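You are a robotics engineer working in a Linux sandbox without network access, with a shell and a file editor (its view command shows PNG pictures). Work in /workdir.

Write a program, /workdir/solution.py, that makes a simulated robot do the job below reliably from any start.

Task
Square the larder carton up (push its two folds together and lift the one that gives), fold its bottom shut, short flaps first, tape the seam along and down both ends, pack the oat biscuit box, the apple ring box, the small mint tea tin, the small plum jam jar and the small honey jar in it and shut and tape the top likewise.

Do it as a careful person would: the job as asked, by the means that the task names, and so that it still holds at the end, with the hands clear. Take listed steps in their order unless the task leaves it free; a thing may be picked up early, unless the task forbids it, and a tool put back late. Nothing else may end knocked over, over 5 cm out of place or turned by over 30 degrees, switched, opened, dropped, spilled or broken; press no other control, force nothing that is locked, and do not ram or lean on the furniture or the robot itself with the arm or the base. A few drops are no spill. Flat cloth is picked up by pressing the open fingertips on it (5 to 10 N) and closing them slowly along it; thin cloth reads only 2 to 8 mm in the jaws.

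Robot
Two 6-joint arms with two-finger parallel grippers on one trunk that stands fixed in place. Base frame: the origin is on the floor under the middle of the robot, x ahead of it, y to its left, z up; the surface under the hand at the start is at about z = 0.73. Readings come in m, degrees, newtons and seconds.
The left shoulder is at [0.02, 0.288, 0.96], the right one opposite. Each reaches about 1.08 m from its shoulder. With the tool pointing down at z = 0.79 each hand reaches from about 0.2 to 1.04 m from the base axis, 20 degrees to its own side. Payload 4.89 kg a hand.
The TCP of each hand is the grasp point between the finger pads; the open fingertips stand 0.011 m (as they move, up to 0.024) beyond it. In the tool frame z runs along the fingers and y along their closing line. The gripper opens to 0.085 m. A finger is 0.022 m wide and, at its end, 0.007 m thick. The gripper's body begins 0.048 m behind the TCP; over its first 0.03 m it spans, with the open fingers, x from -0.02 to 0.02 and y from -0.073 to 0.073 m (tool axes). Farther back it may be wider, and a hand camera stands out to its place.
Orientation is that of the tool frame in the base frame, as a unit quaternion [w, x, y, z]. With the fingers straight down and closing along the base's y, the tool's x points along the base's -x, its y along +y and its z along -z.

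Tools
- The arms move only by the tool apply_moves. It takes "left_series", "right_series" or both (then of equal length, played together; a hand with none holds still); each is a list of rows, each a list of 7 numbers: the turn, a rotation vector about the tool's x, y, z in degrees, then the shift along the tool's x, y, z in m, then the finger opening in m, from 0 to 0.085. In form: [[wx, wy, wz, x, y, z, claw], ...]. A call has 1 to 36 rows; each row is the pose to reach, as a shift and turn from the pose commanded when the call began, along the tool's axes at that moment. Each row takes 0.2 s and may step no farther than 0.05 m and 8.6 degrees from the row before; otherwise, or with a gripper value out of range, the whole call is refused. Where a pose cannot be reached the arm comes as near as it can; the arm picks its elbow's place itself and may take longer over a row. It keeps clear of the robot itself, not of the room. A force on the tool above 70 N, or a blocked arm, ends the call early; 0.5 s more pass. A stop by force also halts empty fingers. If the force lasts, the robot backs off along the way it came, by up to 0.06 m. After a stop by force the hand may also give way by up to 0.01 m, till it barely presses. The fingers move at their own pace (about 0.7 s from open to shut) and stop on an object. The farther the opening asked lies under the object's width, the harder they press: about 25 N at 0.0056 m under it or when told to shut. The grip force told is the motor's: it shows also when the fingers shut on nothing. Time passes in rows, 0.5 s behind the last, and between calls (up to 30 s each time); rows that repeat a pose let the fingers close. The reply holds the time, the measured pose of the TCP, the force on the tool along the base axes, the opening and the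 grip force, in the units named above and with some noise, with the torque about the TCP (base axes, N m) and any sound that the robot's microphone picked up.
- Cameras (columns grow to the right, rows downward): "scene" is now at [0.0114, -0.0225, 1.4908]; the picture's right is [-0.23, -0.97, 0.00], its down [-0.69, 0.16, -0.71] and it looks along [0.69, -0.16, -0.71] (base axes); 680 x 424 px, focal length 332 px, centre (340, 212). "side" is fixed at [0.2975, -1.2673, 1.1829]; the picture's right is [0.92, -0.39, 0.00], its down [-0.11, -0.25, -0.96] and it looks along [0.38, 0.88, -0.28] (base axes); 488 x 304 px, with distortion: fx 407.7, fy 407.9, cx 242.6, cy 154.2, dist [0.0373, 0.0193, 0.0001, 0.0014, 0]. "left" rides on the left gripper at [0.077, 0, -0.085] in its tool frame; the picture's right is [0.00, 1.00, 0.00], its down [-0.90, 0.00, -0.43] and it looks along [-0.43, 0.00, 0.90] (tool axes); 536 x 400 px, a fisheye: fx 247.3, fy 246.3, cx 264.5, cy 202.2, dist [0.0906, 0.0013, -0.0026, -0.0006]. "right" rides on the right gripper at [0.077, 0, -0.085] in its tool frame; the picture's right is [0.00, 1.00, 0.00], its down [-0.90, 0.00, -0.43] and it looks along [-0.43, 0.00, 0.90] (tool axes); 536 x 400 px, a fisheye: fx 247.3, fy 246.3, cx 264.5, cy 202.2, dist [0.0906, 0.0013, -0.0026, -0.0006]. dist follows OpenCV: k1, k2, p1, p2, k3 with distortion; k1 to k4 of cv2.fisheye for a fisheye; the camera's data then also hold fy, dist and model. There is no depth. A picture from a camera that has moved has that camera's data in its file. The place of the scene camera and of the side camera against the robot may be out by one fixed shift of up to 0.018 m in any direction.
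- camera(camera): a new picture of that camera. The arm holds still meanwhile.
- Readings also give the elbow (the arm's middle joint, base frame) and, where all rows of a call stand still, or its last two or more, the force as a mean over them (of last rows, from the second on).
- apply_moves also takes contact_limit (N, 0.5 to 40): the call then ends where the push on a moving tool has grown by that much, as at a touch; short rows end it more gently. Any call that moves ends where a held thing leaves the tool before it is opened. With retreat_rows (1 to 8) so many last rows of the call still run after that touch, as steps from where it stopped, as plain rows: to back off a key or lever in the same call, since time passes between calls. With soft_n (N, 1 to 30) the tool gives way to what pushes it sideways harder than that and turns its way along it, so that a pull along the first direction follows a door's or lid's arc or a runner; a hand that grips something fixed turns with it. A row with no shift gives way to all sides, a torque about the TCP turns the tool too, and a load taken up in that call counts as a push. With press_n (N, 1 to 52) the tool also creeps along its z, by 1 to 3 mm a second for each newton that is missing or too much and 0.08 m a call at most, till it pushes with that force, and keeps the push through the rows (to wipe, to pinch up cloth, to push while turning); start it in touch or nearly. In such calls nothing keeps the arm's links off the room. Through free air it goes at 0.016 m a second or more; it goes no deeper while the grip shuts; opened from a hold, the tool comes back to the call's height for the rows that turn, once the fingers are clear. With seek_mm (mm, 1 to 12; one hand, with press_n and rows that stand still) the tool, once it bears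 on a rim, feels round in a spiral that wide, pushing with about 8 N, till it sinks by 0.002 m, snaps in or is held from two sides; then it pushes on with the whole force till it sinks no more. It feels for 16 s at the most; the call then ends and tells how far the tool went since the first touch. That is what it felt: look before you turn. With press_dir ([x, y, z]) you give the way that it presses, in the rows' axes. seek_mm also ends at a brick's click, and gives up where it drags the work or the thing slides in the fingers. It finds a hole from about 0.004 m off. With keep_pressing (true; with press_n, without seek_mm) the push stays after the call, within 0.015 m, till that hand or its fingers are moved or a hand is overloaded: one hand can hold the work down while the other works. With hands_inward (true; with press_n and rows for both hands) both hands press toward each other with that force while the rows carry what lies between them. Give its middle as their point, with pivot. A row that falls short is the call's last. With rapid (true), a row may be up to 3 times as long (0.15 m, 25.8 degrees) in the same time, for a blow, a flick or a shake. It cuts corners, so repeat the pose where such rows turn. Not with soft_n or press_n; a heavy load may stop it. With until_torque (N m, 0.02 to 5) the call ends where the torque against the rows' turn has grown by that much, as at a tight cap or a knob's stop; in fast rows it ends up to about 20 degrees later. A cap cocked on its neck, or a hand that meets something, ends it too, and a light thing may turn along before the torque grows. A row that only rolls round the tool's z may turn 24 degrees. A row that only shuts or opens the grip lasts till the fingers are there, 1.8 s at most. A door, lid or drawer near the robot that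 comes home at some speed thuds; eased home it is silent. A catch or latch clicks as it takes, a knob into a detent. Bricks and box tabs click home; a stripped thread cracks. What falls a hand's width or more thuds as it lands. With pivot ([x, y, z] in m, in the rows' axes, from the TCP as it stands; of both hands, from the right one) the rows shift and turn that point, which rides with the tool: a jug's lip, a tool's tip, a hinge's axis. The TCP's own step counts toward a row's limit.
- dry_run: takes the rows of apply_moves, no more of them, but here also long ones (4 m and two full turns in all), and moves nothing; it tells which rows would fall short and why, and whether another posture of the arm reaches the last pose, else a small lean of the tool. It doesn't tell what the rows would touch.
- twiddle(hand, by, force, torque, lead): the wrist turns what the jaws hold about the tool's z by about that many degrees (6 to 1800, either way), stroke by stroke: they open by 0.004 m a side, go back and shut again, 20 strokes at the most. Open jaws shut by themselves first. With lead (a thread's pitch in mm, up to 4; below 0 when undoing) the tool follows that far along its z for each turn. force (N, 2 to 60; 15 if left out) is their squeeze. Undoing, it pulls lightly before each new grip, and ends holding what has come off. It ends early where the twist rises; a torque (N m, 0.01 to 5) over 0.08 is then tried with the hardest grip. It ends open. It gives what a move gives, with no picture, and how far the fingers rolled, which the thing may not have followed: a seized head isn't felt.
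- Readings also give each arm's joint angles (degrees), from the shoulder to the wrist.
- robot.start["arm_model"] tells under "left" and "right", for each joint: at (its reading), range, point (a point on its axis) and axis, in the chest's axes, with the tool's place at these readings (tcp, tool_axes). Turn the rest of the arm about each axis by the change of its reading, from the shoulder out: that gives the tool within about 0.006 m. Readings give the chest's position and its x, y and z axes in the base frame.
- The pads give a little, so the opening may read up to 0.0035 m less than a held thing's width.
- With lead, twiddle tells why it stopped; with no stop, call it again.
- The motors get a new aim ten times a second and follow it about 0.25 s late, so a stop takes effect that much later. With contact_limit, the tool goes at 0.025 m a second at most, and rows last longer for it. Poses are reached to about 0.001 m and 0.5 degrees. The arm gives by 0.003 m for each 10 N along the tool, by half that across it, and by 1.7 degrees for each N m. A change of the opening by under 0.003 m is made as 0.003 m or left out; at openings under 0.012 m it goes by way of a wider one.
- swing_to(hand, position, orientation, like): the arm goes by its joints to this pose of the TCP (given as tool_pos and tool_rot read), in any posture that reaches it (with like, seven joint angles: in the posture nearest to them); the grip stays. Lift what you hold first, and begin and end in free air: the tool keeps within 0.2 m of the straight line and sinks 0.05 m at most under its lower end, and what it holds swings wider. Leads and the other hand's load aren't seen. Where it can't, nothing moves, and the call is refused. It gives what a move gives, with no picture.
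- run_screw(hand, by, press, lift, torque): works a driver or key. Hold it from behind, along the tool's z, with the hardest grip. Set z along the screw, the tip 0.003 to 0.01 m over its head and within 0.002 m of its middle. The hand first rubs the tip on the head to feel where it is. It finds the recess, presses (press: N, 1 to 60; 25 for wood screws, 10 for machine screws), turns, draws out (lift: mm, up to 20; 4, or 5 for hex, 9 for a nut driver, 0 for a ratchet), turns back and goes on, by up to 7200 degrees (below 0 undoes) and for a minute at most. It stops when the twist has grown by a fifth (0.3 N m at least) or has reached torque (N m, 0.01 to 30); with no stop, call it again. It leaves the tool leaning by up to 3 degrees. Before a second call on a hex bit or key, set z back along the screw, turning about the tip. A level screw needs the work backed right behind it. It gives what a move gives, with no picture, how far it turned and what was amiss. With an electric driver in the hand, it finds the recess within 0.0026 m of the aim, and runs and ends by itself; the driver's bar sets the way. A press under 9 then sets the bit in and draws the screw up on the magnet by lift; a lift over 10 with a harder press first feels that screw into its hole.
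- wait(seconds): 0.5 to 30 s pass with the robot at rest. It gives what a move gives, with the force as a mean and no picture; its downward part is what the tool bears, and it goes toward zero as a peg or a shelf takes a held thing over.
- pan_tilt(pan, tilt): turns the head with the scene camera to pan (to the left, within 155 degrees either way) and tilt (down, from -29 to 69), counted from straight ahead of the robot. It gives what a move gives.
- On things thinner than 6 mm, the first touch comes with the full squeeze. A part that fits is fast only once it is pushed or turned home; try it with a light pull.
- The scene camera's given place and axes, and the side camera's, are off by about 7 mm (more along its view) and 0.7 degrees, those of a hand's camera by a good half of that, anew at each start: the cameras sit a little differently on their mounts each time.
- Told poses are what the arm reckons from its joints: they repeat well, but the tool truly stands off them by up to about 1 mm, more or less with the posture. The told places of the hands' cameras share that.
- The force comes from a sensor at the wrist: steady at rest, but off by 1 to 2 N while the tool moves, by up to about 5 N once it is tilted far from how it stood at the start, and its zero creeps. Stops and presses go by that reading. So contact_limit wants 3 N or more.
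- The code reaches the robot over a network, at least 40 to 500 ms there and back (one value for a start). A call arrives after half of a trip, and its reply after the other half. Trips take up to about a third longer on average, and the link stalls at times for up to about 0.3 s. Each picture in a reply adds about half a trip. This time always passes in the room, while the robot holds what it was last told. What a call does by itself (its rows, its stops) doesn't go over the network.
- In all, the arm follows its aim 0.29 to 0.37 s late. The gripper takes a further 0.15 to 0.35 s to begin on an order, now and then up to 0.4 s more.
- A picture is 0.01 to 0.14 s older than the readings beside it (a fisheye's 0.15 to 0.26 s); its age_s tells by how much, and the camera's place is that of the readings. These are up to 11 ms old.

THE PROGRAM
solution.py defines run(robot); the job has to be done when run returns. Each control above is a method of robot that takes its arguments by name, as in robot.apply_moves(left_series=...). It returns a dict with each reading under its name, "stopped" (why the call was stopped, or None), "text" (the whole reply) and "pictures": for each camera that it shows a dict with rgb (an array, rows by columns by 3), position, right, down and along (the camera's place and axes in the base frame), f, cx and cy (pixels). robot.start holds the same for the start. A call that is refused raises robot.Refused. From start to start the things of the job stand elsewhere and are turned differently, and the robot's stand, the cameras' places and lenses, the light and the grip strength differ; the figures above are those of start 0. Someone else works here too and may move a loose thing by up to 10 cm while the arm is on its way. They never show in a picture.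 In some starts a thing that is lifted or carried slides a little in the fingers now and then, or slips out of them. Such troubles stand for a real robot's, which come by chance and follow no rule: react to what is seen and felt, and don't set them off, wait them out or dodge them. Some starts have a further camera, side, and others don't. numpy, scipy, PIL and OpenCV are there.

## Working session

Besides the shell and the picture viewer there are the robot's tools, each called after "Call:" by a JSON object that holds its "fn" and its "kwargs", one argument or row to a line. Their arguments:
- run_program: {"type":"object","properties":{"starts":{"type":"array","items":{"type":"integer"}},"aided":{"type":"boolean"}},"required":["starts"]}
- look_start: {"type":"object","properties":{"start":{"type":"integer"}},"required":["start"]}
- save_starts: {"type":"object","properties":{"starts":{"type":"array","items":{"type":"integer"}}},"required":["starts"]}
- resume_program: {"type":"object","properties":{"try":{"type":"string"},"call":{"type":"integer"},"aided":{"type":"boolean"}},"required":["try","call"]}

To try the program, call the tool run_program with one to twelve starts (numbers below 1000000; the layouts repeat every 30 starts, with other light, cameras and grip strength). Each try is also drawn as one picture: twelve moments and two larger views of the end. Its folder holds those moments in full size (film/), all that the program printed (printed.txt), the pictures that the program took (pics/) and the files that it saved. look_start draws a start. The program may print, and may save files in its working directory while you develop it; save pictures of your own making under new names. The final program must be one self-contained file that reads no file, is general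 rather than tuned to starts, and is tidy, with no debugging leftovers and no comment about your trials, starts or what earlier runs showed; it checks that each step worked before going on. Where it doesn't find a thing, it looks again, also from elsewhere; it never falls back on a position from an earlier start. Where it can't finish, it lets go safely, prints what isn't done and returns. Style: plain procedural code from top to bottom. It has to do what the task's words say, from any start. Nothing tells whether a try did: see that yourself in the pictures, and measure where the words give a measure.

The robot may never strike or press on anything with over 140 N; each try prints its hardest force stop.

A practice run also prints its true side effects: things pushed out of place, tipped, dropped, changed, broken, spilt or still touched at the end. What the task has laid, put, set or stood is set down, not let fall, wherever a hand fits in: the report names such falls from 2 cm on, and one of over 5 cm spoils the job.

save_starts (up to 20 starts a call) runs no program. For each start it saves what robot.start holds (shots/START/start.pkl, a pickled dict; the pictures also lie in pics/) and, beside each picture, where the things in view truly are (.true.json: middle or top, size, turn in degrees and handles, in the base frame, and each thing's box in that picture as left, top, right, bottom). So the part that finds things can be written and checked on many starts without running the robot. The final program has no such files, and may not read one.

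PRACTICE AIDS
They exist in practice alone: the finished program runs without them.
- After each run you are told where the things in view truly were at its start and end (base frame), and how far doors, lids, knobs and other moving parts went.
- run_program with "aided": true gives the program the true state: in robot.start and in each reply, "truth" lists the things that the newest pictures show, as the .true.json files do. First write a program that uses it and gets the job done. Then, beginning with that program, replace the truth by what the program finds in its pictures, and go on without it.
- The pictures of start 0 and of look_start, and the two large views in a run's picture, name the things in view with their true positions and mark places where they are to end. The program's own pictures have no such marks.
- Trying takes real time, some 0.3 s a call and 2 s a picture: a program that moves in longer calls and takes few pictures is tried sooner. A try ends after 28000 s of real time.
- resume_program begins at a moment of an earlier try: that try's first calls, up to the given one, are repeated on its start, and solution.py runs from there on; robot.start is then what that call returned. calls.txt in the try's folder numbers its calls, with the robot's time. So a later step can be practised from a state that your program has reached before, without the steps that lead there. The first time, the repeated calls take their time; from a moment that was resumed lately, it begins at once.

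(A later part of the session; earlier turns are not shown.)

```bash
cd /workdir; cat src/c_find.py src/d_carton.py
```

```text
# ---------------------------------------------------------------- finding things

def scene_views():
    """Pictures from the head with the arms out of the way: as it stands, then turned aside."""
    park('left', 'right')
    yield snap('scene')
    for pan in (-35, 10, -15):
        STATE['robot'].pan_tilt(pan=pan, tilt=45)
        yield snap('scene')


def find_on_table(name, body, yaw, turn, ahead=0.8, least=0.55):
    for view in scene_views():
        poses = [search(view, body, [ahead, y, yaw], 0.3, turn, 0.012) for y in (-0.6, -0.1)]
        pose, score = max(poses, key=lambda found: found[1])
        if score > least:
            return pose
    raise Failed(f'the {name} is not to be seen')


def fit_carton(view, shape, angles):
    fit = np.append(search(view, shape(*angles), STATE['carton'], 0.12, 24, 0.008)[0], angles)
    for gap in (10, 5, 2):
        fit = polish(lambda v: agreement(view, shape(*v[3:]), v, gap, 60) - 1e-5 * np.sum((v[3:] - angles) ** 2),
                     fit, gap * A([8e-4, 8e-4, 0.3] + [1] * len(angles)))
    return agreement(view, shape(*fit[3:]), fit), fit


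def find_carton(shape, *states):
    """Look for the carton near where it last was. Each state is a guess at its shape's angles. Gives pose and angles."""
    states = states or [()]
    corners = corners_of(shape(*states[0]))
    top = corners[:, 2].max()
    for swivel in (35, -80, 150):
        middle = placed((corners.min(0) + corners.max(0)) * [0.5, 0.5, 0], STATE['carton'], TABLE + top)
        view = look('right', middle, 0.34 - 0.45 * top, swivel)
        score, fit = max((fit_carton(view, shape, angles) for angles in states), key=lambda found: found[0])
        note('carton', fit, score, view=view, body=shape(*fit[3:]))
        if score > 0.55:
            moved = np.linalg.norm(fit[:2] - STATE['carton'][:2])
            STATE['carton'] = fit[:3]
            if moved < 0.05:
                return fit[:3], fit[3:]
    raise Failed('the carton is not as expected')


def calibrate():
    """Find how the right camera sits on its mount from three views of the flat carton."""
    for _ in range(3):
        guess = find_on_table('flat carton', FLAT_CARTON, -90, 90)
        STATE['mount']['right'] = np.zeros(6)
        views = [look('right', placed([0.074, 0, 0], guess), height, swivel) for swivel, height in ((175, 0.38), (-80, 0.36), (35, 0.31))]
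        singly = [search(view, FLAT_CARTON, guess, 0.04, 6, 0.008) for view in views]
        fit = np.append(np.mean([pose for pose, _ in singly], 0), np.zeros(6))

        def together(v, gap):
            return [agreement(remounted(view, v[3:]), FLAT_CARTON, v[:3], gap) for view in views]
        for gap in (8, 4, 2):
            fit = polish(lambda v: sum(together(v, gap)), fit, gap * A([7e-4, 7e-4, 0.2] + [7e-4] * 3 + [0.13] * 3))
        note('calibration', fit[:3], fit[3:6] * 1000, fit[6:], together(fit, 3), [s for _, s in singly])
        if all(score > max(0.35, 0.85 * alone) for score, (_, alone) in zip(together(fit, 3), singly)) and np.abs(fit[3:6]).max() < 0.02:
            STATE['carton'], STATE['mount']['right'] = fit[:3], fit[3:]
            STATE['scene shift'] = STATE['scene shift'] + np.append(fit[:2] - guess[:2], 0)
            return
    raise Failed('the views of the flat carton do not agree')


def hull_of(mask, share):
    """The convex hull of a mask's patches, without those smaller than this share of the largest."""
    _, labels, sizes, _ = cv2.connectedComponentsWithStats(mask.astype(np.uint8))
    large = (labels > 0) & (sizes[labels, 4] >= share * sizes[1:, 4].max(initial=0))
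    return cv2.fillConvexPoly(np.zeros(mask.shape, np.uint8), cv2.convexHull(cv2.findNonZero(large.astype(np.uint8))), 1) > 0 if large.any() else large


def table_map(view):
    """Points on the table's plane, and which of them are table top, bare table, leaflet and red goods."""
    grid = box(np.arange(0.3, 1.3, 0.01), np.arange(-0.9, 0.7, 0.01), [TABLE]).reshape(100, 160, 3)
    bare, white = (sample(view, layer, grid) > 0.5 for layer in ('table', 'white'))
    top = hull_of(cv2.erode(bare.astype(np.uint8), np.ones((2, 2))), 0.06)
    red = (sample(view, 'red', grid + UP * 0.06) > 0.5) & top
    return {'grid': grid, 'top': top, 'bare': bare & top, 'leaflet': hull_of(white & top, 1), 'red': red}


def distance_to(mask, points):
    """How far these points are from the marked part of the table's map."""
    distances = cv2.distanceTransform((~mask).astype(np.uint8), cv2.DIST_L2, 5) * 0.01
    cells = np.clip(np.round((points[..., :2] - [0.3, -0.9]) / 0.01), 0, A(mask.shape) - 1).astype(int)
    return distances[cells[..., 0], cells[..., 1]]


def choose_work_place(table, flat):
    """A pose for the standing carton: on the table, clear of other things, near both arms. Far out, it is turned to shorten the right arm's way."""
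    local = (table['grid'] - [*flat[:2], 0]) @ rot(UP, flat[2])
    carton = (np.abs(local[..., 0] - 0.074) < 0.21) & (np.abs(local[..., 1]) < 0.15) & table['top']
    spots = table['grid'][table['bare'] | carton]
    foot = spots[:, None] + placed(box([-0.115, 0, 0.115], [-0.08, 0, 0.08], [0]), [0, 0, -45], 0)
    tall = spots[:, None] + placed([[0.26, 0.03, 0], [0.115, 0.14, 0], [-0.115, 0.14, 0]], [0, 0, -45], 0)
    free = distance_to(table['top'] & ~table['bare'] & ~carton, foot)
    overhang = distance_to(table['top'], foot) - distance_to(~table['top'], foot)
    stretch = np.linalg.norm(spots[:, None, :2] - BASE['left'][:2], axis=2)
    lacks = [(4, overhang + 0.02), (6, overhang), (12, 0.02 - distance_to(table['leaflet'], tall)), (4, 0.07 - free), (1.2, 0.15 - free),
             (4, spots[:, :1] - 0.84), (8, spots[:, :1] - 0.89), (2, stretch - 1.02), (8, stretch - 1.1)]
    cost = np.linalg.norm(spots[:, :2] - [0.66, -0.17], axis=1) + sum(weight * np.maximum(0, lack).max(1) for weight, lack in lacks)
    spot = spots[cost.argmin(), :2]
    return np.append(spot, np.interp(spot[0], [0.83, 0.88], [-45, -50]))


# ---------------------------------------------------------------- squaring, standing, turning over

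def square_up():
    """Stop the left fold, push the right one, lift it, and bend the walls past upright."""
    pose = find_carton(lambda: FLAT_CARTON)[0]
    ex, ey = axes_of(pose)
    folds = {'left': placed([-0.111, -0.025, 0], pose), 'right': placed([0.259, -0.025, 0], pose)}
    inward = {'left': ex, 'right': -ex}
    leans = {}

    def finger(hand, point, tilt):
        side = np.dot(inward[hand], ex)
        axes = rot(ex, leans[hand]) @ rot(ey, -side * tilt) @ frame(-UP, -ey)
        return tip_at(point, axes, 0, (0.011 * min(1, leans[hand] / 5), -0.007 * side))

    def trial(hand, lean):
        leans[hand] = lean
        if hand == 'left':
            return [finger(hand, folds[hand] + 0.02 * ex + 0.02 * UP, 10)]
        return [finger(hand, folds[hand] + 0.015 * ex + 0.02 * UP, 20), finger(hand, folds[hand] - 0.03 * ex + 0.14 * UP, -3)]

    def touch_down(hand, tilt):
        """Feel for the table beside a fold. Gives how high the hand is held up."""
        travel(hand, finger(hand, folds[hand] - 0.009 * inward[hand] + 0.1 * UP, tilt), 0.95)
        nudge(hand, -0.075 * UP)
        if not nudge(hand, -0.035 * UP, step=0.002, touch=4):
            raise Failed('the table is not felt beside the carton')
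        note('table', hand, STATE[hand][0][2] - finger(hand, folds[hand], tilt)[0][2])
        return STATE[hand][0][2] - finger(hand, folds[hand], tilt)[0][2]

    for hand, tilt, gap, highest in (('right', 20, 0.004, 0.0065), ('left', 10, 0.0005, 0.005)):
        first_in_reach(hand, range(0, 40, 3), lambda lean: trial(hand, lean))
        if touch_down(hand, tilt) > highest + STATE['shoves'].count(hand) * 0.003:
            park(*(other for other in BASE if other != hand))
            touch_down(hand, -4)
            move(hand, shifted(STATE[hand], 0.002 * UP), shifted(STATE[hand], 0.002 * UP + 0.04 * inward[hand]), step=0.004)
            nudge(hand, 0.02 * UP - 0.01 * inward[hand])
            STATE['shoves'].append(hand)
            raise Failed('the carton had to be pushed clear of its neighbours first')
        nudge(hand, gap * UP)
    nudge('left', 0.009 * ex, step=0.004)
    unloaded = force('right')
    touched = nudge('right', -0.035 * ex, step=0.002, touch=6)
    stop = folds['left'] + STATE['left'][0] - finger('left', folds['left'], 10)[0]
    fold = folds['right'] + STATE['right'][0] - finger('right', folds['right'], 20)[0]
    note('folds', np.dot(fold - stop, ex))
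    if not touched or abs(np.dot(fold - stop, ex) - 0.364) > 0.01:
        raise Failed('the folds are not felt')

    def along(angle):
        return cos(angle) * ex + sin(angle) * UP

    def both(angle, squeeze):
        tilt = np.interp(angle, [35, 85], [10, 39])
        slide = np.interp(angle, [15, 72], [0, 0.07]) * ex
        share = np.interp(angle, [20, 60], [0.5, 0])
        hinge = fold - 2 * HALF_Y * along(2) + slide
        return {'left': finger('left', stop + slide + share * squeeze * ex + 0.014 * (sin(tilt) - sin(10)) * UP, tilt),
                'right': finger('right', hinge + (2 * HALF_Y - (1 - share) * squeeze) * along(angle), np.interp(angle, [20, 75], [20, -8]))}

    angle, squeeze = 2, 0.024
    play([both(angle, squeeze)], step=0.003, hold=2)
    for goal, wanted in ((2, STATE['push']), (14, STATE['push']), (26, 14), (48, 12), (70, 14), (92, 16), (104, 12), (118, 6)):
        felt = np.dot(force('right') - unloaded, along(angle))
        note('square', angle, squeeze, felt, force('left'))
        if angle >= 26 and felt < 2:
            STATE['push'] += 6
            raise Failed('the fold did not come up')
        eased = squeeze + (wanted - felt) * np.interp(goal, [20, 70], [0.00085, 0.0005])
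        way = [both(*pair) for pair in zip(np.linspace(angle, goal, 8)[1:], np.linspace(squeeze, eased, 8)[1:])]
        play(way if goal <= 92 else [{'right': row['right']} for row in way], step=0.006, hold=2)
        angle, squeeze = goal, eased
        if goal == 92:
            move('left', shifted(STATE['left'], 0.012 * (UP - ex)), shifted(STATE['left'], 0.1 * UP - 0.03 * ex))
            park('left')
    nudge('right', 0.045 * along(220), step=0.002, touch=8)
    move('right', *[both(angle, 0)['right'] for angle in np.linspace(132, 66, 12)], step=0.008)
    nudge('right', 0.03 * ex + 0.05 * UP)
    STATE['carton'] = np.append(pose[:2] + 0.055 * ex[:2], pose[2])
    if find_carton(lying_carton, [88])[1][0] < 55:
        raise Failed('the carton does not stay open')


def set_carton_down():
    felt = nudge('right', -0.05 * UP, step=0.002, touch=4)
    STATE['put down'] = {}
    set_jaws('right', 0.03)
    nudge('right', 0.07 * UP)
    return felt


def stand_up(end):
    """Pinch the upper flap that points at the robot, let the carton hang from it, and set it down."""
    pose, (angle,) = find_carton(partial(lying_carton, shut=end == 'top'), [88])
    ey = axes_of(pose)[1]
    middle = A([HALF_Y * cos(angle), 0, HALF_Y + CARD])
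    corners = corners_of(lying_carton(angle, end == 'top')) - middle
    pinch = A([HALF_Y * cos(angle), 0.03 - LONG_CREASE - FLAP, HALF_Y + CARD / 2])
    start = placed(middle + pinch, pose)
    offset = rot(X, -90) @ pinch
    centre = start - rot(UP, pose[2]) @ offset

    def aims(choice):
        dip, side, final = choice

        def hanging(share, yaw, over, gap):
            turn = rot(UP, yaw) @ rot(X, -90 * share)
            height = TABLE + gap - ((corners - pinch) @ turn.T)[:, 2].min()
            return A([*over[:2], height]), turn @ rot(X, -dip * (1 - share)) @ frame(Y, side * X), 0.0
        ready = start, hanging(0, pose[2], start, 0)[1], 0.05
        goal = placed(offset, [*STATE['work'][:2], final])
        return [shifted(ready, 0.03 * UP - 0.075 * ey), shifted(ready, -0.06 * ey), ready,
                *[hanging(share, pose[2], start, 0.04) for share in np.linspace(0, 1, 16)],
                *[hanging(1, yaw, centre + rot(UP, yaw) @ offset, 0.04) for yaw in np.linspace(pose[2], final, 20)],
                hanging(1, final, goal, 0.04), hanging(1, final, goal, 0.01)]

    way = aims(first_in_reach('right', product(range(10, 34, 2), (1, -1), STATE['work'][2] - A([180, 0])), aims))
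    travel('right', way[0])
    move('right', *way[:2], step=0.015)
    if move('right', way[2], step=0.005, touch=6) or not 0.0018 < set_jaws('right', 0) < 0.025:
        set_jaws('right', 0.05)
        move('right', way[1], step=0.015)
        raise Failed('the flap is not in the jaws')
    note('pinch', STATE['reply']['right_width'], force('right'))
    STATE['put down'] = {'right': set_carton_down}
    move('right', *way[3:], step=0.02, hold=1)
    note('hanging', force('right'))
    STATE['carton'] = STATE['work']
    if not set_carton_down():
        raise Failed('the carton was not felt to stand')
    find_carton(partial(standing_carton, end), [0])


def tip_over():
    """Clamp the end walls between both hands and lay the carton down, its open end toward the right arm."""
    shut = standing_carton('bottom', 0, 90, 90, 90, 90)
    pose = find_carton(lambda: shut)[0]
    ex, ey = axes_of(pose)
    pivot = A([0, -0.02, MIDDLE['bottom'] - TABLE])
    corners = corners_of(shut) - pivot

    def clamp(share, gap, lift, choice):
        tilt, ahead, lean = choice
        height = lift - (corners @ rot(X, -90 * share).T)[:, 2].min()
        centre = placed([0, np.interp(share, [0, 1], [pivot[1], ahead]), height], pose)
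        turning = rot(ex, 55 - 90 * share) @ frame(cos(50) * ex - sin(50) * UP, -UP)
        still = rot(ex, lean) @ frame(-sin(tilt) * ex - cos(tilt) * UP, ex)
        return {'left': tip_at(centre - (HALF_X + CARD + gap) * ex, turning, 0.05, (-0.011, 0)),
                'right': tip_at(centre + (HALF_X + CARD + gap) * ex, still, 0, (-0.011, 0))}

    choice = first_in_reach('right', product((28, 26, 24), (0.036, 0.01, -0.02), range(0, 85, 5)),
                            lambda c: [clamp(share, gap, 0.02, c)['right'] for share, gap in ((0, 0.018), (0.4, 0), (1, 0.012))])
    for hand in ('right', 'left'):
        travel(hand, clamp(0, 0.018, 0.02, choice)[hand])
    play([clamp(0, 0.01, 0, choice)], step=0.01, hold=2)
    unloaded = {hand: force(hand) for hand in BASE}

    def squeeze():
        return np.dot(force('right') - unloaded['right'] - force('left') + unloaded['left'], ex) / 2

    for gap in (-0.004, -0.006, -0.008):
        play([clamp(0, gap, 0, choice)], step=0.002, hold=2)
        note('clamp', gap, squeeze())
        if squeeze() > 6:
            break
    else:
        raise Failed('the end walls are not felt')
    play([clamp(share, gap, 0.012, choice) for share in np.linspace(0, 1, 24)], step=0.008, hold=1)
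    note('turned', squeeze(), force('left'), force('right'))
    play([clamp(1, gap, 0, choice), clamp(1, 0.004, 0, choice)], step=0.002)
    play([clamp(1, 0.012, 0.02, choice)], step=0.01)
    park('left')
    STATE['carton'] = np.append(pose[:2] + choice[1] * ey[:2], pose[2])
    find_carton(partial(lying_carton, shut=True), [88])


# ---------------------------------------------------------------- folding the flaps

def expect_push(hand, unloaded, low, high, what):
    push = (force(hand) - unloaded)[2]
    note(what, push, force(hand))
    if not low < push < high:
        raise Failed(f'{what}: the push is {push:.0f} N')


def press_down(unloaded, wanted, what):
    """Shift the left hand, which rests on the carton, until it pushes down about that hard. Gives the shift."""
    start = STATE['left'][0]
    for _ in range(4):
        push = (force('left') - unloaded)[2]
        note(what, push, force('left'))
        if abs(push - wanted) < 0.2 * wanted:
            return STATE['left'][0] - start
        nudge('left', np.clip(0.0005 * (push - wanted), -0.003, 0.003) * UP, step=0.003, hold=2)
    raise Failed(f'{what}: the push is {push:.0f} N')


def fold_short_flaps(pose, end):
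    """Push both in together and well past flat, so that they stay more than half shut."""
    ex, ey = axes_of(pose)

    def on_face(hand, angle, gap, lean, tilt):
        side, tilt = (1, 0) if hand == 'right' else (-1, tilt)
        axes = rot(ex, lean) @ rot(ey, side * tilt) @ frame(-UP, side * ex)
        along, normal = cos(angle) * UP - side * sin(angle) * ex, sin(angle) * UP + side * cos(angle) * ex
        crease = placed([side * HALF_X, 0.09 * sin(lean), SHORT_CREASE], pose, MIDDLE[end])
        radius = 0.052 if hand == 'right' else np.interp(angle, [45, 90], [0.046, 0.054])
        return tip_at(crease + radius * along + (CARD + gap + np.abs(normal @ axes[:, :2]) @ [0.011, 0.007]) * normal, axes)

    lean = first_in_reach('right', range(0, 36, 3), lambda a: [shifted(on_face('right', 0, 0.025, a, 0), 0.04 * UP)])
    tilt = first_in_reach('left', (40, 46, 52), lambda a: [on_face('left', angle, 0, lean, a) for angle in (0, 90, 121)])
    for hand in ('right', 'left'):
        travel(hand, on_face(hand, 0, 0.025, lean, tilt), MIDDLE[end] + 0.17)
    play([{hand: on_face(hand, angle, -0.002, lean, tilt) for hand in BASE} for angle in np.linspace(0, 121 if end == 'bottom' else 115, 24)], step=0.006, hold=12)
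    note('short flaps', force('left'), force('right'))
    play([{hand: on_face(hand, angle, 0, lean, tilt) for hand in BASE} for angle in np.linspace(110, 50, 7)], step=0.012)
    play([{hand: shifted(STATE[hand], 0.08 * UP) for hand in BASE}], step=0.02)
    park('left')


def fold_long_flap(pose, end, side, start, half_way):
    """Press on the edge of a long flap, which keeps the carton from sliding, and draw it shut."""
    ex, ey = axes_of(pose)

    def on_edge(angle, lean, up=0.0):
        push = min(16, 5.3 / max(sin(angle), 0.01))
        inward = np.interp(angle, [30, 50, 90], [FLAP, FLAP, FLAP - 0.006]) * sin(angle) - CARD / 2 * cos(angle) - 0.003 * cos(angle) ** 2
        height = FLAP * cos(angle) + CARD * sin(angle) - 0.00036 * push
        point = placed([-0.085, side * (HALF_Y - inward), LONG_CREASE + height + up], pose, MIDDLE[end])
        return tip_at(point, frame(sin(lean) * ex - cos(lean) * UP, -ey), 0, (0, 0.007))

    lean = first_in_reach('left', range(35, 60, 4), lambda a: [on_edge(0, a, 0.02), on_edge(90, a)])
    if np.linalg.norm(STATE['left'][0] - on_edge(start, lean)[0]) > 0.2:
        travel('left', shifted(on_edge(start, lean, 0.03), -0.04 * ex))
    move('left', on_edge(start, lean, 0.02), step=0.02, hold=1)
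    unloaded = force('left')
    move('left', on_edge(start, lean, 0.008), on_edge(start, lean), step=0.003, hold=2)
    sunk = press_down(unloaded, 14, 'edge of a long flap')[2] if start < 15 else 0
    move('left', *[on_edge(angle, lean, sunk * cos(angle)) for angle in np.linspace(start, 52, 18)], step=0.004, hold=2)
    expect_push('left', unloaded, 2, 25, 'long flap half shut')
    half_way()
    move('left', *[on_edge(angle, lean, sunk * cos(angle)) for angle in np.linspace(52, 91, 12)], step=0.005, hold=8)
    expect_push('left', unloaded, 2, 30, 'long flap shut')
    move('left', *[on_edge(angle, lean) for angle in np.linspace(90, 45, 6)], on_edge(45, lean, 0.05), step=0.012)


def fold_long_flaps(pose, end, far, near, left, right):
    """The right hand keeps both short flaps down until the left has a long flap over them."""
    ex, ey = axes_of(pose)
    if left < 38:
        keeper = tip_at(placed([FLAP * (sin(near) - sin(far)) / 2, -0.03, LONG_CREASE - 0.008], pose, MIDDLE[end]), frame(-UP, -ey), OPEN)
        travel('right', shifted(keeper, 0.1 * UP), MIDDLE[end] + 0.2)
        unloaded = force('right')
        move('right', keeper, step=0.012, hold=2, touch=20)
        expect_push('right', unloaded, -3, 15, 'short flaps held')
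        away = shifted(keeper, 0.11 * UP - 0.005 * ey), shifted(keeper, 0.14 * UP + 0.05 * ex - 0.1 * ey)
        fold_long_flap(pose, end, 1, left, partial(move, 'right', *away, step=0.02))
    else:
        park('right')
    if right < 38:
        fold_long_flap(pose, end, -1, right, lambda: None)
    park('left')


def fold_flaps(end):
    """Look how far the flaps are, and fold whichever are next until all lie in."""
    states = (0, 0, 0, 0, 0), (0, 66, 66, 0, 0), (0, 80, 80, 40, 0), (0, 86, 86, 46, 46)
    for _ in range(5):
        pose, (_, far, near, left, right) = find_carton(partial(standing_carton, end), *states)
        if min(far, near) < 50:
            fold_short_flaps(pose, end)
        elif min(left, right) < 38:
            fold_long_flaps(pose, end, far, near, left, right)
        else:
            return
    raise Failed('the flaps do not stay folded')
```

```bash
cd /workdir; cat src/f_pack.py src/g_run.py
```

```text
# ---------------------------------------------------------------- packing

def over_carton(point):
    return np.all(np.abs((point[:2] - STATE['carton'][:2]) @ rot(UP, STATE['carton'][2])[:2, :2]) < [HALF_X, HALF_Y])


def glance_at_goods(names, spot, swivel):
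    """Look down on a spot and note which of these goods show there, outside the carton. Gives the first of them or None."""
    view = look('right', A([*spot[:2], TABLE + 0.06]), 0.26, swivel)
    seen = find_goods(blotted(view, placed(corners_of(standing_carton('top')), STATE['carton'])), names, spot)
    note('goods', {n: (t['pose'], t['stand'], t['size'][2], t['score']) for n, t in seen.items()})
    for name, thing in seen.items():
        if thing['score'] > 0.75 or thing['coloured'] and name not in STATE['goods']:
            STATE['goods'][name], STATE['last seen'][name] = thing, thing['pose']
    return seen.get(names[0])


def look_at_goods(names):
    """Find the first of these goods in the middle of a picture: where it last was, or else in widening rings."""
    last = STATE['last seen'][names[0]]
    rings = [last + radius * rot(UP, angle) @ X for radius in (0.17, 0.36) for angle in range(0, 360, 60)]
    for spot, swivel in [(last, 35), (last, -80)] + [(spot, 35) for spot in rings if distance_to(STATE['table']['top'], spot) < 0.02]:
        for _ in range(2):
            thing = glance_at_goods(names, spot, swivel)
            if thing is None:
                break
            if thing['score'] > (0.62 if thing['coloured'] else 0.75) and apart(thing, {'pose': spot}) < 0.05:
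                return thing
            spot = thing['pose']
    raise Failed(f'the {names[0]} is not to be seen')


def room(hand, aim, name):
    """The least gap from the hand and the arm to the table, the carton, the leaflet and the goods but this one."""
    half = aim[2] / 2
    profile = (0.009, beyond(aim[2])), (0.009, 0.003), (0.02, -0.014), (0.031, -0.028)
    fingers = [box([-0.011, 0, 0.011], [-half - out, half + out], [z]) for out, z in profile]
    own = np.vstack([*fingers, box([-0.018, 0.018], [-0.07, 0.07], [-0.08]), box([-0.058, 0.06, 0.1], [-0.018, 0.018], [-0.088, -0.115])])
    bends = np.vstack([skeleton(hand, joints_for(hand, *aim[:2]))[0][:-1], aim[0] - 0.135 * aim[1][:, 2]])
    points = np.vstack([aim[0] + own @ aim[1].T, *np.linspace(bends[:-1], bends[1:], 8)])
    gaps = [np.hypot(distance_to(STATE['table']['leaflet'], points), np.maximum(0, points[:, 2] - TABLE - 0.27)),
            np.append([1] * 12, points[12:, 2] - TABLE - BOARD / 2)]
    carton = {'pose': STATE['carton'], 'size': A([2 * HALF_X + 0.016, 2 * HALF_Y + 0.016, 0.18]), 'stand': 0, 'turn': 90}
    for other in [carton] + [other for other in STATE['goods'].values() if other['name'] != name]:
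        local = np.abs((points - placed([0, 0, 0], other['pose'])) @ rot(UP, other['pose'][2]))
        if not other['turn']:
            local = np.outer(np.hypot(local[:, 0], local[:, 1]), X) + local * UP
        gaps.append(np.linalg.norm(np.maximum(local - other['size'] * [0.5, 0.5, 1] - other['stand'] * UP, 0), axis=1))
    return np.min(np.min(gaps, axis=0) - np.append(np.zeros(len(own)), [0.056, 0.04, 0.04, 0.04] * 8))


def width_of(thing, yaw):
    return thing['size'][0 if yaw % 180 else 1]


def grasp_of(thing, yaw, lean, tilt=0, slack=0.02, rise=0):
    """The aim to grip a thing from this side, leaning about the jaws' closing line, with one of the holds."""
    ahead = rot(UP, thing['pose'][2] + yaw) @ X
    axes = rot(ahead, tilt) @ frame(-UP, ahead) @ rot(Y, -lean)
    tips = placed([0, 0, thing['stand'] + thing['grip'] + rise], thing['pose'])
    return tip_at(tips, axes, width_of(thing, yaw))[0], axes, min(OPEN, width_of(thing, yaw) + slack)


def grips(hand, thing, least, leans, holds, by_ends=False):
    """Each grip that is in reach and has the least room asked for, the roomiest and most upright first.

    Tilted jaws would crush a box's edges, and a shallow hold would take a jar by its lid.
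    """
    yaws = range(0, 360, thing['turn'] * (1 if by_ends and 0.06 < thing['size'][0] < 0.07 else 2) or 15)
    ranked = []
    for yaw, lean, (tilt, slack, rise) in product(yaws, leans, holds):
        grip = yaw, lean, tilt, slack, rise
        aim = grasp_of(thing, *grip)
        suits = not (tilt and 'box' in thing['name'] or rise > 0 and 'jar' in thing['name'])
        if suits and reaches(hand, aim, shifted(aim, LIFT * UP)):
            gap = room(hand, aim, thing['name'])
            if gap > least:
                awkward = 3e-4 * abs(lean) + 1e-5 * abs(joints_for(hand, *aim[:2])[5]) + 2 * (rise - slack)
                ranked.append((awkward - min(gap, 0.015), grip))
    return [grip for _, grip in sorted(ranked)]


def packing_leans(name):
    """Leans about the jaws' closing line that keep the hand's body inside the end flaps."""
    return (12, 18, 24) if PLACES[name][0] else (-8, -13, -18)


def close_on(hand, thing, yaw):
    """Shut the jaws on a thing; on a box by steps, and no farther than it resists. Tells whether it is held."""
    for squeeze in (0.005, 0.0085) if 'box' in thing['name'] else [0.008]:
        opening = width_of(thing, yaw) - squeeze
        width = set_jaws(hand, opening)
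        note('grip', width, STATE['reply'][hand + '_grip_force'], force(hand))
        if width > opening + 0.001:
            return width < opening + 0.016
    return False


def pick(hand, thing, grip):
    """Grip one of the goods after a last close look. Gives its foot's place in the tool's axes."""
    name = thing['name']
    STATE['goods'].pop(name, None)
    travel(hand, (*shifted(grasp_of(thing, *grip), LIFT * UP)[:2], OPEN))
    view = snap(hand)
    seen = max((match(view, thing, looks, thing['pose'], 0.028, min(thing['turn'], 8)) for looks in thing['looks']), key=lambda t: t['score'])
    note('close look', name, seen['pose'], seen['pose'] - thing['pose'], seen['score'], seen['stand'], grip, view=view, body=on_stand(thing['looks'][0], seen['stand']))
    if seen['score'] < 0.5 or apart(seen, thing) > 0.02:
        raise Failed(f'the {name} is no longer where it was')
    thing = seen if hand == 'right' else thing
    grasp = grasp_of(thing, *grip)
    move(hand, shifted(grasp, 0.035 * UP), step=0.02)
    if move(hand, grasp, step=0.005, touch=6):
        STATE['knocks'].append(name)
        raise Failed(f'the fingers met something on the way to the {name}')
    if not close_on(hand, thing, grip[0]):
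        set_jaws(hand, grasp[2])
        raise Failed(f'the {name} is not in the jaws')
    STATE['put down'] = {hand: partial(set_down, hand, name, grasp)}
    nudge(hand, LIFT * UP, step=0.015)
    return grasp[1].T @ (placed([0, 0, thing['stand']], thing['pose']) - grasp[0])


def let_go(hand, name):
    STATE['put down'], STATE['last seen'][name] = {}, STATE[hand][0]
    set_jaws(hand, STATE['reply'][hand + '_width'] + 0.008)


def set_down(hand, name, aim):
    """Carry the held thing to this aim, low where the way is free, and let go when it stands."""
    above, near = ((aim[0] + up * UP, aim[1], STATE[hand][2]) for up in (LIFT, 0.03))
    low = [row[hand] for row in rows_along([{hand: above}], 0.02, 6)]
    if reaches(hand, STATE[hand], *low) and all(room(hand, passed, name) > 0.035 for passed in low):
        move(hand, above, near, step=0.025, hold=2)
    else:
        travel(hand, near, max(1.0, STATE[hand][0][2]))
    if not nudge(hand, -0.048 * UP, step=0.002, touch=4):
        raise Failed(f'nothing was felt under the {name}')
    let_go(hand, name)
    nudge(hand, LIFT * UP, step=0.015)


def packing_aim(thing, foot, lean, up):
    """The aim with the thing this high over its place. Low down the hand tips toward the middle, to clear the long flaps."""
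    pose = STATE['carton']
    ex = axes_of(pose)[0]
    x, side = PLACES[thing['name']]
    tilt = np.interp(up, [0.09, 0.17], [thing['aside'] * 600, 0])
    axes = rot(ex, tilt * side) @ frame(-UP, ex if x <= 0 else -ex) @ rot(Y, -lean)
    y = side * (thing['aside'] + thing['grip'] * sin(tilt))
    return placed([x, y, up + thing['size'][1] / 2 * sin(tilt)], pose, FLOOR) - axes @ foot, axes, STATE['right'][2]


def put_in_carton(thing, foot, lean):
    name, aim = thing['name'], partial(packing_aim, thing, foot, lean)
    travel('right', aim(0.19), aim(0.2)[0][2])
    if move('right', *map(aim, (0.17, 0.13, 0.09, 0.012)), step=0.006, touch=6) and STATE['right'][0][2] > aim(0.035)[0][2]:
        raise Failed(f'the {name} met something on the way into the carton')
    nudge('right', 0.003 * (PLACES[name][1] * axes_of(STATE['carton'])[1] + UP))
    touched = nudge('right', -0.033 * UP, step=0.002, touch=4)
    note('set', name, touched, STATE['right'][0] - aim(0)[0], force('right'))
    if not touched or STATE['right'][0][2] > aim(0.03)[0][2]:
        raise Failed(f'the floor was not felt under the {name}')
    let_go('right', name)
    nudge('right', 0.025 * UP, step=0.005)
    move('right', *map(aim, (0.045, 0.09, 0.13, 0.17)), step=0.02)


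def move_to_bare_table(thing, table, least, holds):
    """Set one of the goods down where the right hand can take it for packing. Tells whether there was a way."""
    name, pose = thing['name'], thing['pose']
    foot = box([-1, 0, 1], [-1, 1], [0]) * thing['size'] / 2
    spots = table['grid'][::2, ::2].reshape(-1, 3)
    spots = spots[(distance_to(~table['bare'], spots) > 0.035) & (np.linalg.norm(spots - BASE['right'], axis=1) < 0.97)]
    places = A([[*spot[:2], pose[2] + turn] for spot in sorted(spots, key=lambda s: np.linalg.norm(s[:2] - pose[:2])) for turn in (0, 45, -45, 90, -90)])
    free = A([distance_to(~table['bare'], placed(foot, place)).min() for place in places])
    for margin, hand in product((0.027, 0.015), ('left', 'right')):
        for grip, place in product(grips(hand, thing, least, range(-64, 65, 8), holds, by_ends=True)[:12], places[free > margin][:1000]):
            there = dict(thing, pose=place, stand=0)
            aim = grasp_of(there, *grip[:2])
            if reaches(hand, aim, shifted(aim, LIFT * UP)) and room(hand, aim, name) > 0.012 and all(
                    grips('right', dict(there, pose=place + [0.01, 0.01, error]), 0.004, packing_leans(name), PLAIN) for error in (-5, 5)):
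                pick(hand, thing, grip)
                set_down(hand, name, aim)
                STATE['goods'][name] = there
                park('left')
                return True
    return False


def make_way(thing, least):
    """Bring a thing within reach or, where others crowd it, move the nearest of them. Tells whether there was a way."""
    table = table_map(next(scene_views()))
    others = [other for other in STATE['goods'].values() if other['name'] != thing['name'] and apart(thing, other) < 0.12]
    things = [thing] + sorted(others, key=partial(apart, thing))
    ways = [*product(things, (PLAIN + TIGHT, SHALLOW)), *product(things, [TILTED])]
    return any(move_to_bare_table(other, table, least, holds) for other, holds in ways)


def fell_into_carton(name):
    """Whether a thing that was last over the carton is seen in it."""
    if not over_carton(STATE['last seen'][name]):
        return False
    inside = find_goods(look('right', placed([0, 0, 0.06], STATE['carton']), 0.33), PLACES, STATE['carton'])
    return name in inside and over_carton(inside[name]['pose'])


def pack_first(names):
    """Pack the first of these goods. The fingers are given more room after each knock, and little only as a last resort."""
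    for _ in range(5):
        thing = look_at_goods(names)
        for least in (0.004 + 0.0015 * len(STATE['knocks']), 0.001):
            for grip in grips('right', thing, least, packing_leans(names[0]), PLAIN + TIGHT):
                try:
                    return put_in_carton(thing, pick('right', thing, grip), grip[1])
                finally:
                    STATE['last seen'][names[0]] = STATE['right'][0]
            if make_way(thing, least):
                break
    raise Failed(f'the {names[0]} cannot be gripped for packing')


def pack(names):
    find_carton(partial(standing_carton, 'top'))
    if fell_into_carton(names[0]):
        print(f'The {names[0]} fell into the carton and is left as it lies.')
    else:
        pack_first(names)
    STATE['goods'].pop(names[0], None)
    STATE['knocks'] = []


# ---------------------------------------------------------------- the job

def survey():
    calibrate()
    STATE['gun'] = find_on_table('tape gun', GUN, 0, 180)
    STATE['table'] = table = table_map(snap('scene'))
    STATE['work'] = choose_work_place(table, STATE['carton'])
    red = table['grid'][table['red']]
    if not len(red):
        raise Failed('the goods are not to be seen')
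    STATE['last seen'] = dict.fromkeys(PLACES, min(red, key=lambda spot: np.linalg.norm(red - spot, axis=1).sum()))
    note('survey', STATE['gun'], STATE['work'], STATE['last seen']['honey jar'])


STEPS = [
    ('find the carton, the tape gun and the goods', survey),
    ('square the carton up', square_up),
    ('stand it bottom up', partial(stand_up, 'bottom')),
    ('fold the bottom shut', partial(fold_flaps, 'bottom')),
    ('tape the bottom', partial(tape, 'bottom')),
    ('tip the carton over', tip_over),
    ('stand it top up', partial(stand_up, 'top')),
    *[('pack the ' + name, partial(pack, list(PLACES)[i:])) for i, name in enumerate(PLACES)],
    ('fold the top shut', partial(fold_flaps, 'top')),
    ('tape the top', partial(tape, 'top')),
    ('take the hands away', partial(park, 'left', 'right')),
]


def begin(robot):
    STATE.update({'robot': robot, 'reply': robot.start, 'put down': {}, 'heard': '', 'tabs': set(), 'push': 43, 'shoves': [], 'knocks': [],
                  'goods': {}, 'gun offset': np.zeros(3), 'scene shift': np.zeros(3), 'mount': {camera: np.zeros(6) for camera in ('scene', *BASE)}})
    for hand in BASE:
        STATE[hand] = (None, None, OPEN)
        STATE[hand] = read_aim(hand)


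def worked(name, step):
    try:
        step()
    except (Failed, STATE['robot'].Refused) as trouble:
        print(f'{name}: {trouble}')
        return False
    return True


def lower_and_open(hand):
    nudge(hand, (TABLE - STATE[hand][0][2]) * UP, step=0.005, touch=4)
    set_jaws(hand, STATE['reply'][hand + '_width'] + 0.015)


def withdraw(hand):
    if force(hand)[2] > 8:
        nudge(hand, 0.015 * UP, step=0.005)
    if STATE[hand][0][2] < CLEAR - 0.05:
        nudge(hand, 0.005 * UP - 0.03 * STATE[hand][1][:, 2], step=0.01)
    park(hand)


def swing_home(hand):
    position, axes, _ = parking(hand)
    STATE['reply'] = STATE['robot'].swing_to(hand=hand, position=position.tolist(), orientation=np.roll(Rotation.from_matrix(axes).as_quat(), 1).tolist(),
                                             like=np.insert(joints_for(hand, position, axes), 2, 0).tolist())
    STATE[hand] = read_aim(hand)


def back_off():
    """After a failure: put down what is held and take the hands away."""
    for hand in BASE:
        for _ in range(2):
            if hand in STATE['put down']:
                worked('put down', STATE['put down'][hand])
        if STATE['put down'].pop(hand, None):
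            worked('let go', partial(lower_and_open, hand))
    for hand in BASE:
        if not worked('take the hand away', partial(withdraw, hand)):
            worked('swing the hand away', partial(swing_home, hand))


def run(robot):
    begin(robot)
    for done, (name, step) in enumerate(STEPS):
        for _ in range(6):
            if worked(name, step):
                break
            back_off()
        else:
            print('Not done:', '; '.join(name for name, _ in STEPS[done:-1]))
            return
    print('The carton is packed and taped shut.')


def note(*args, **kw):
    pass


def checkpoint(*args, **kw):
    pass
```

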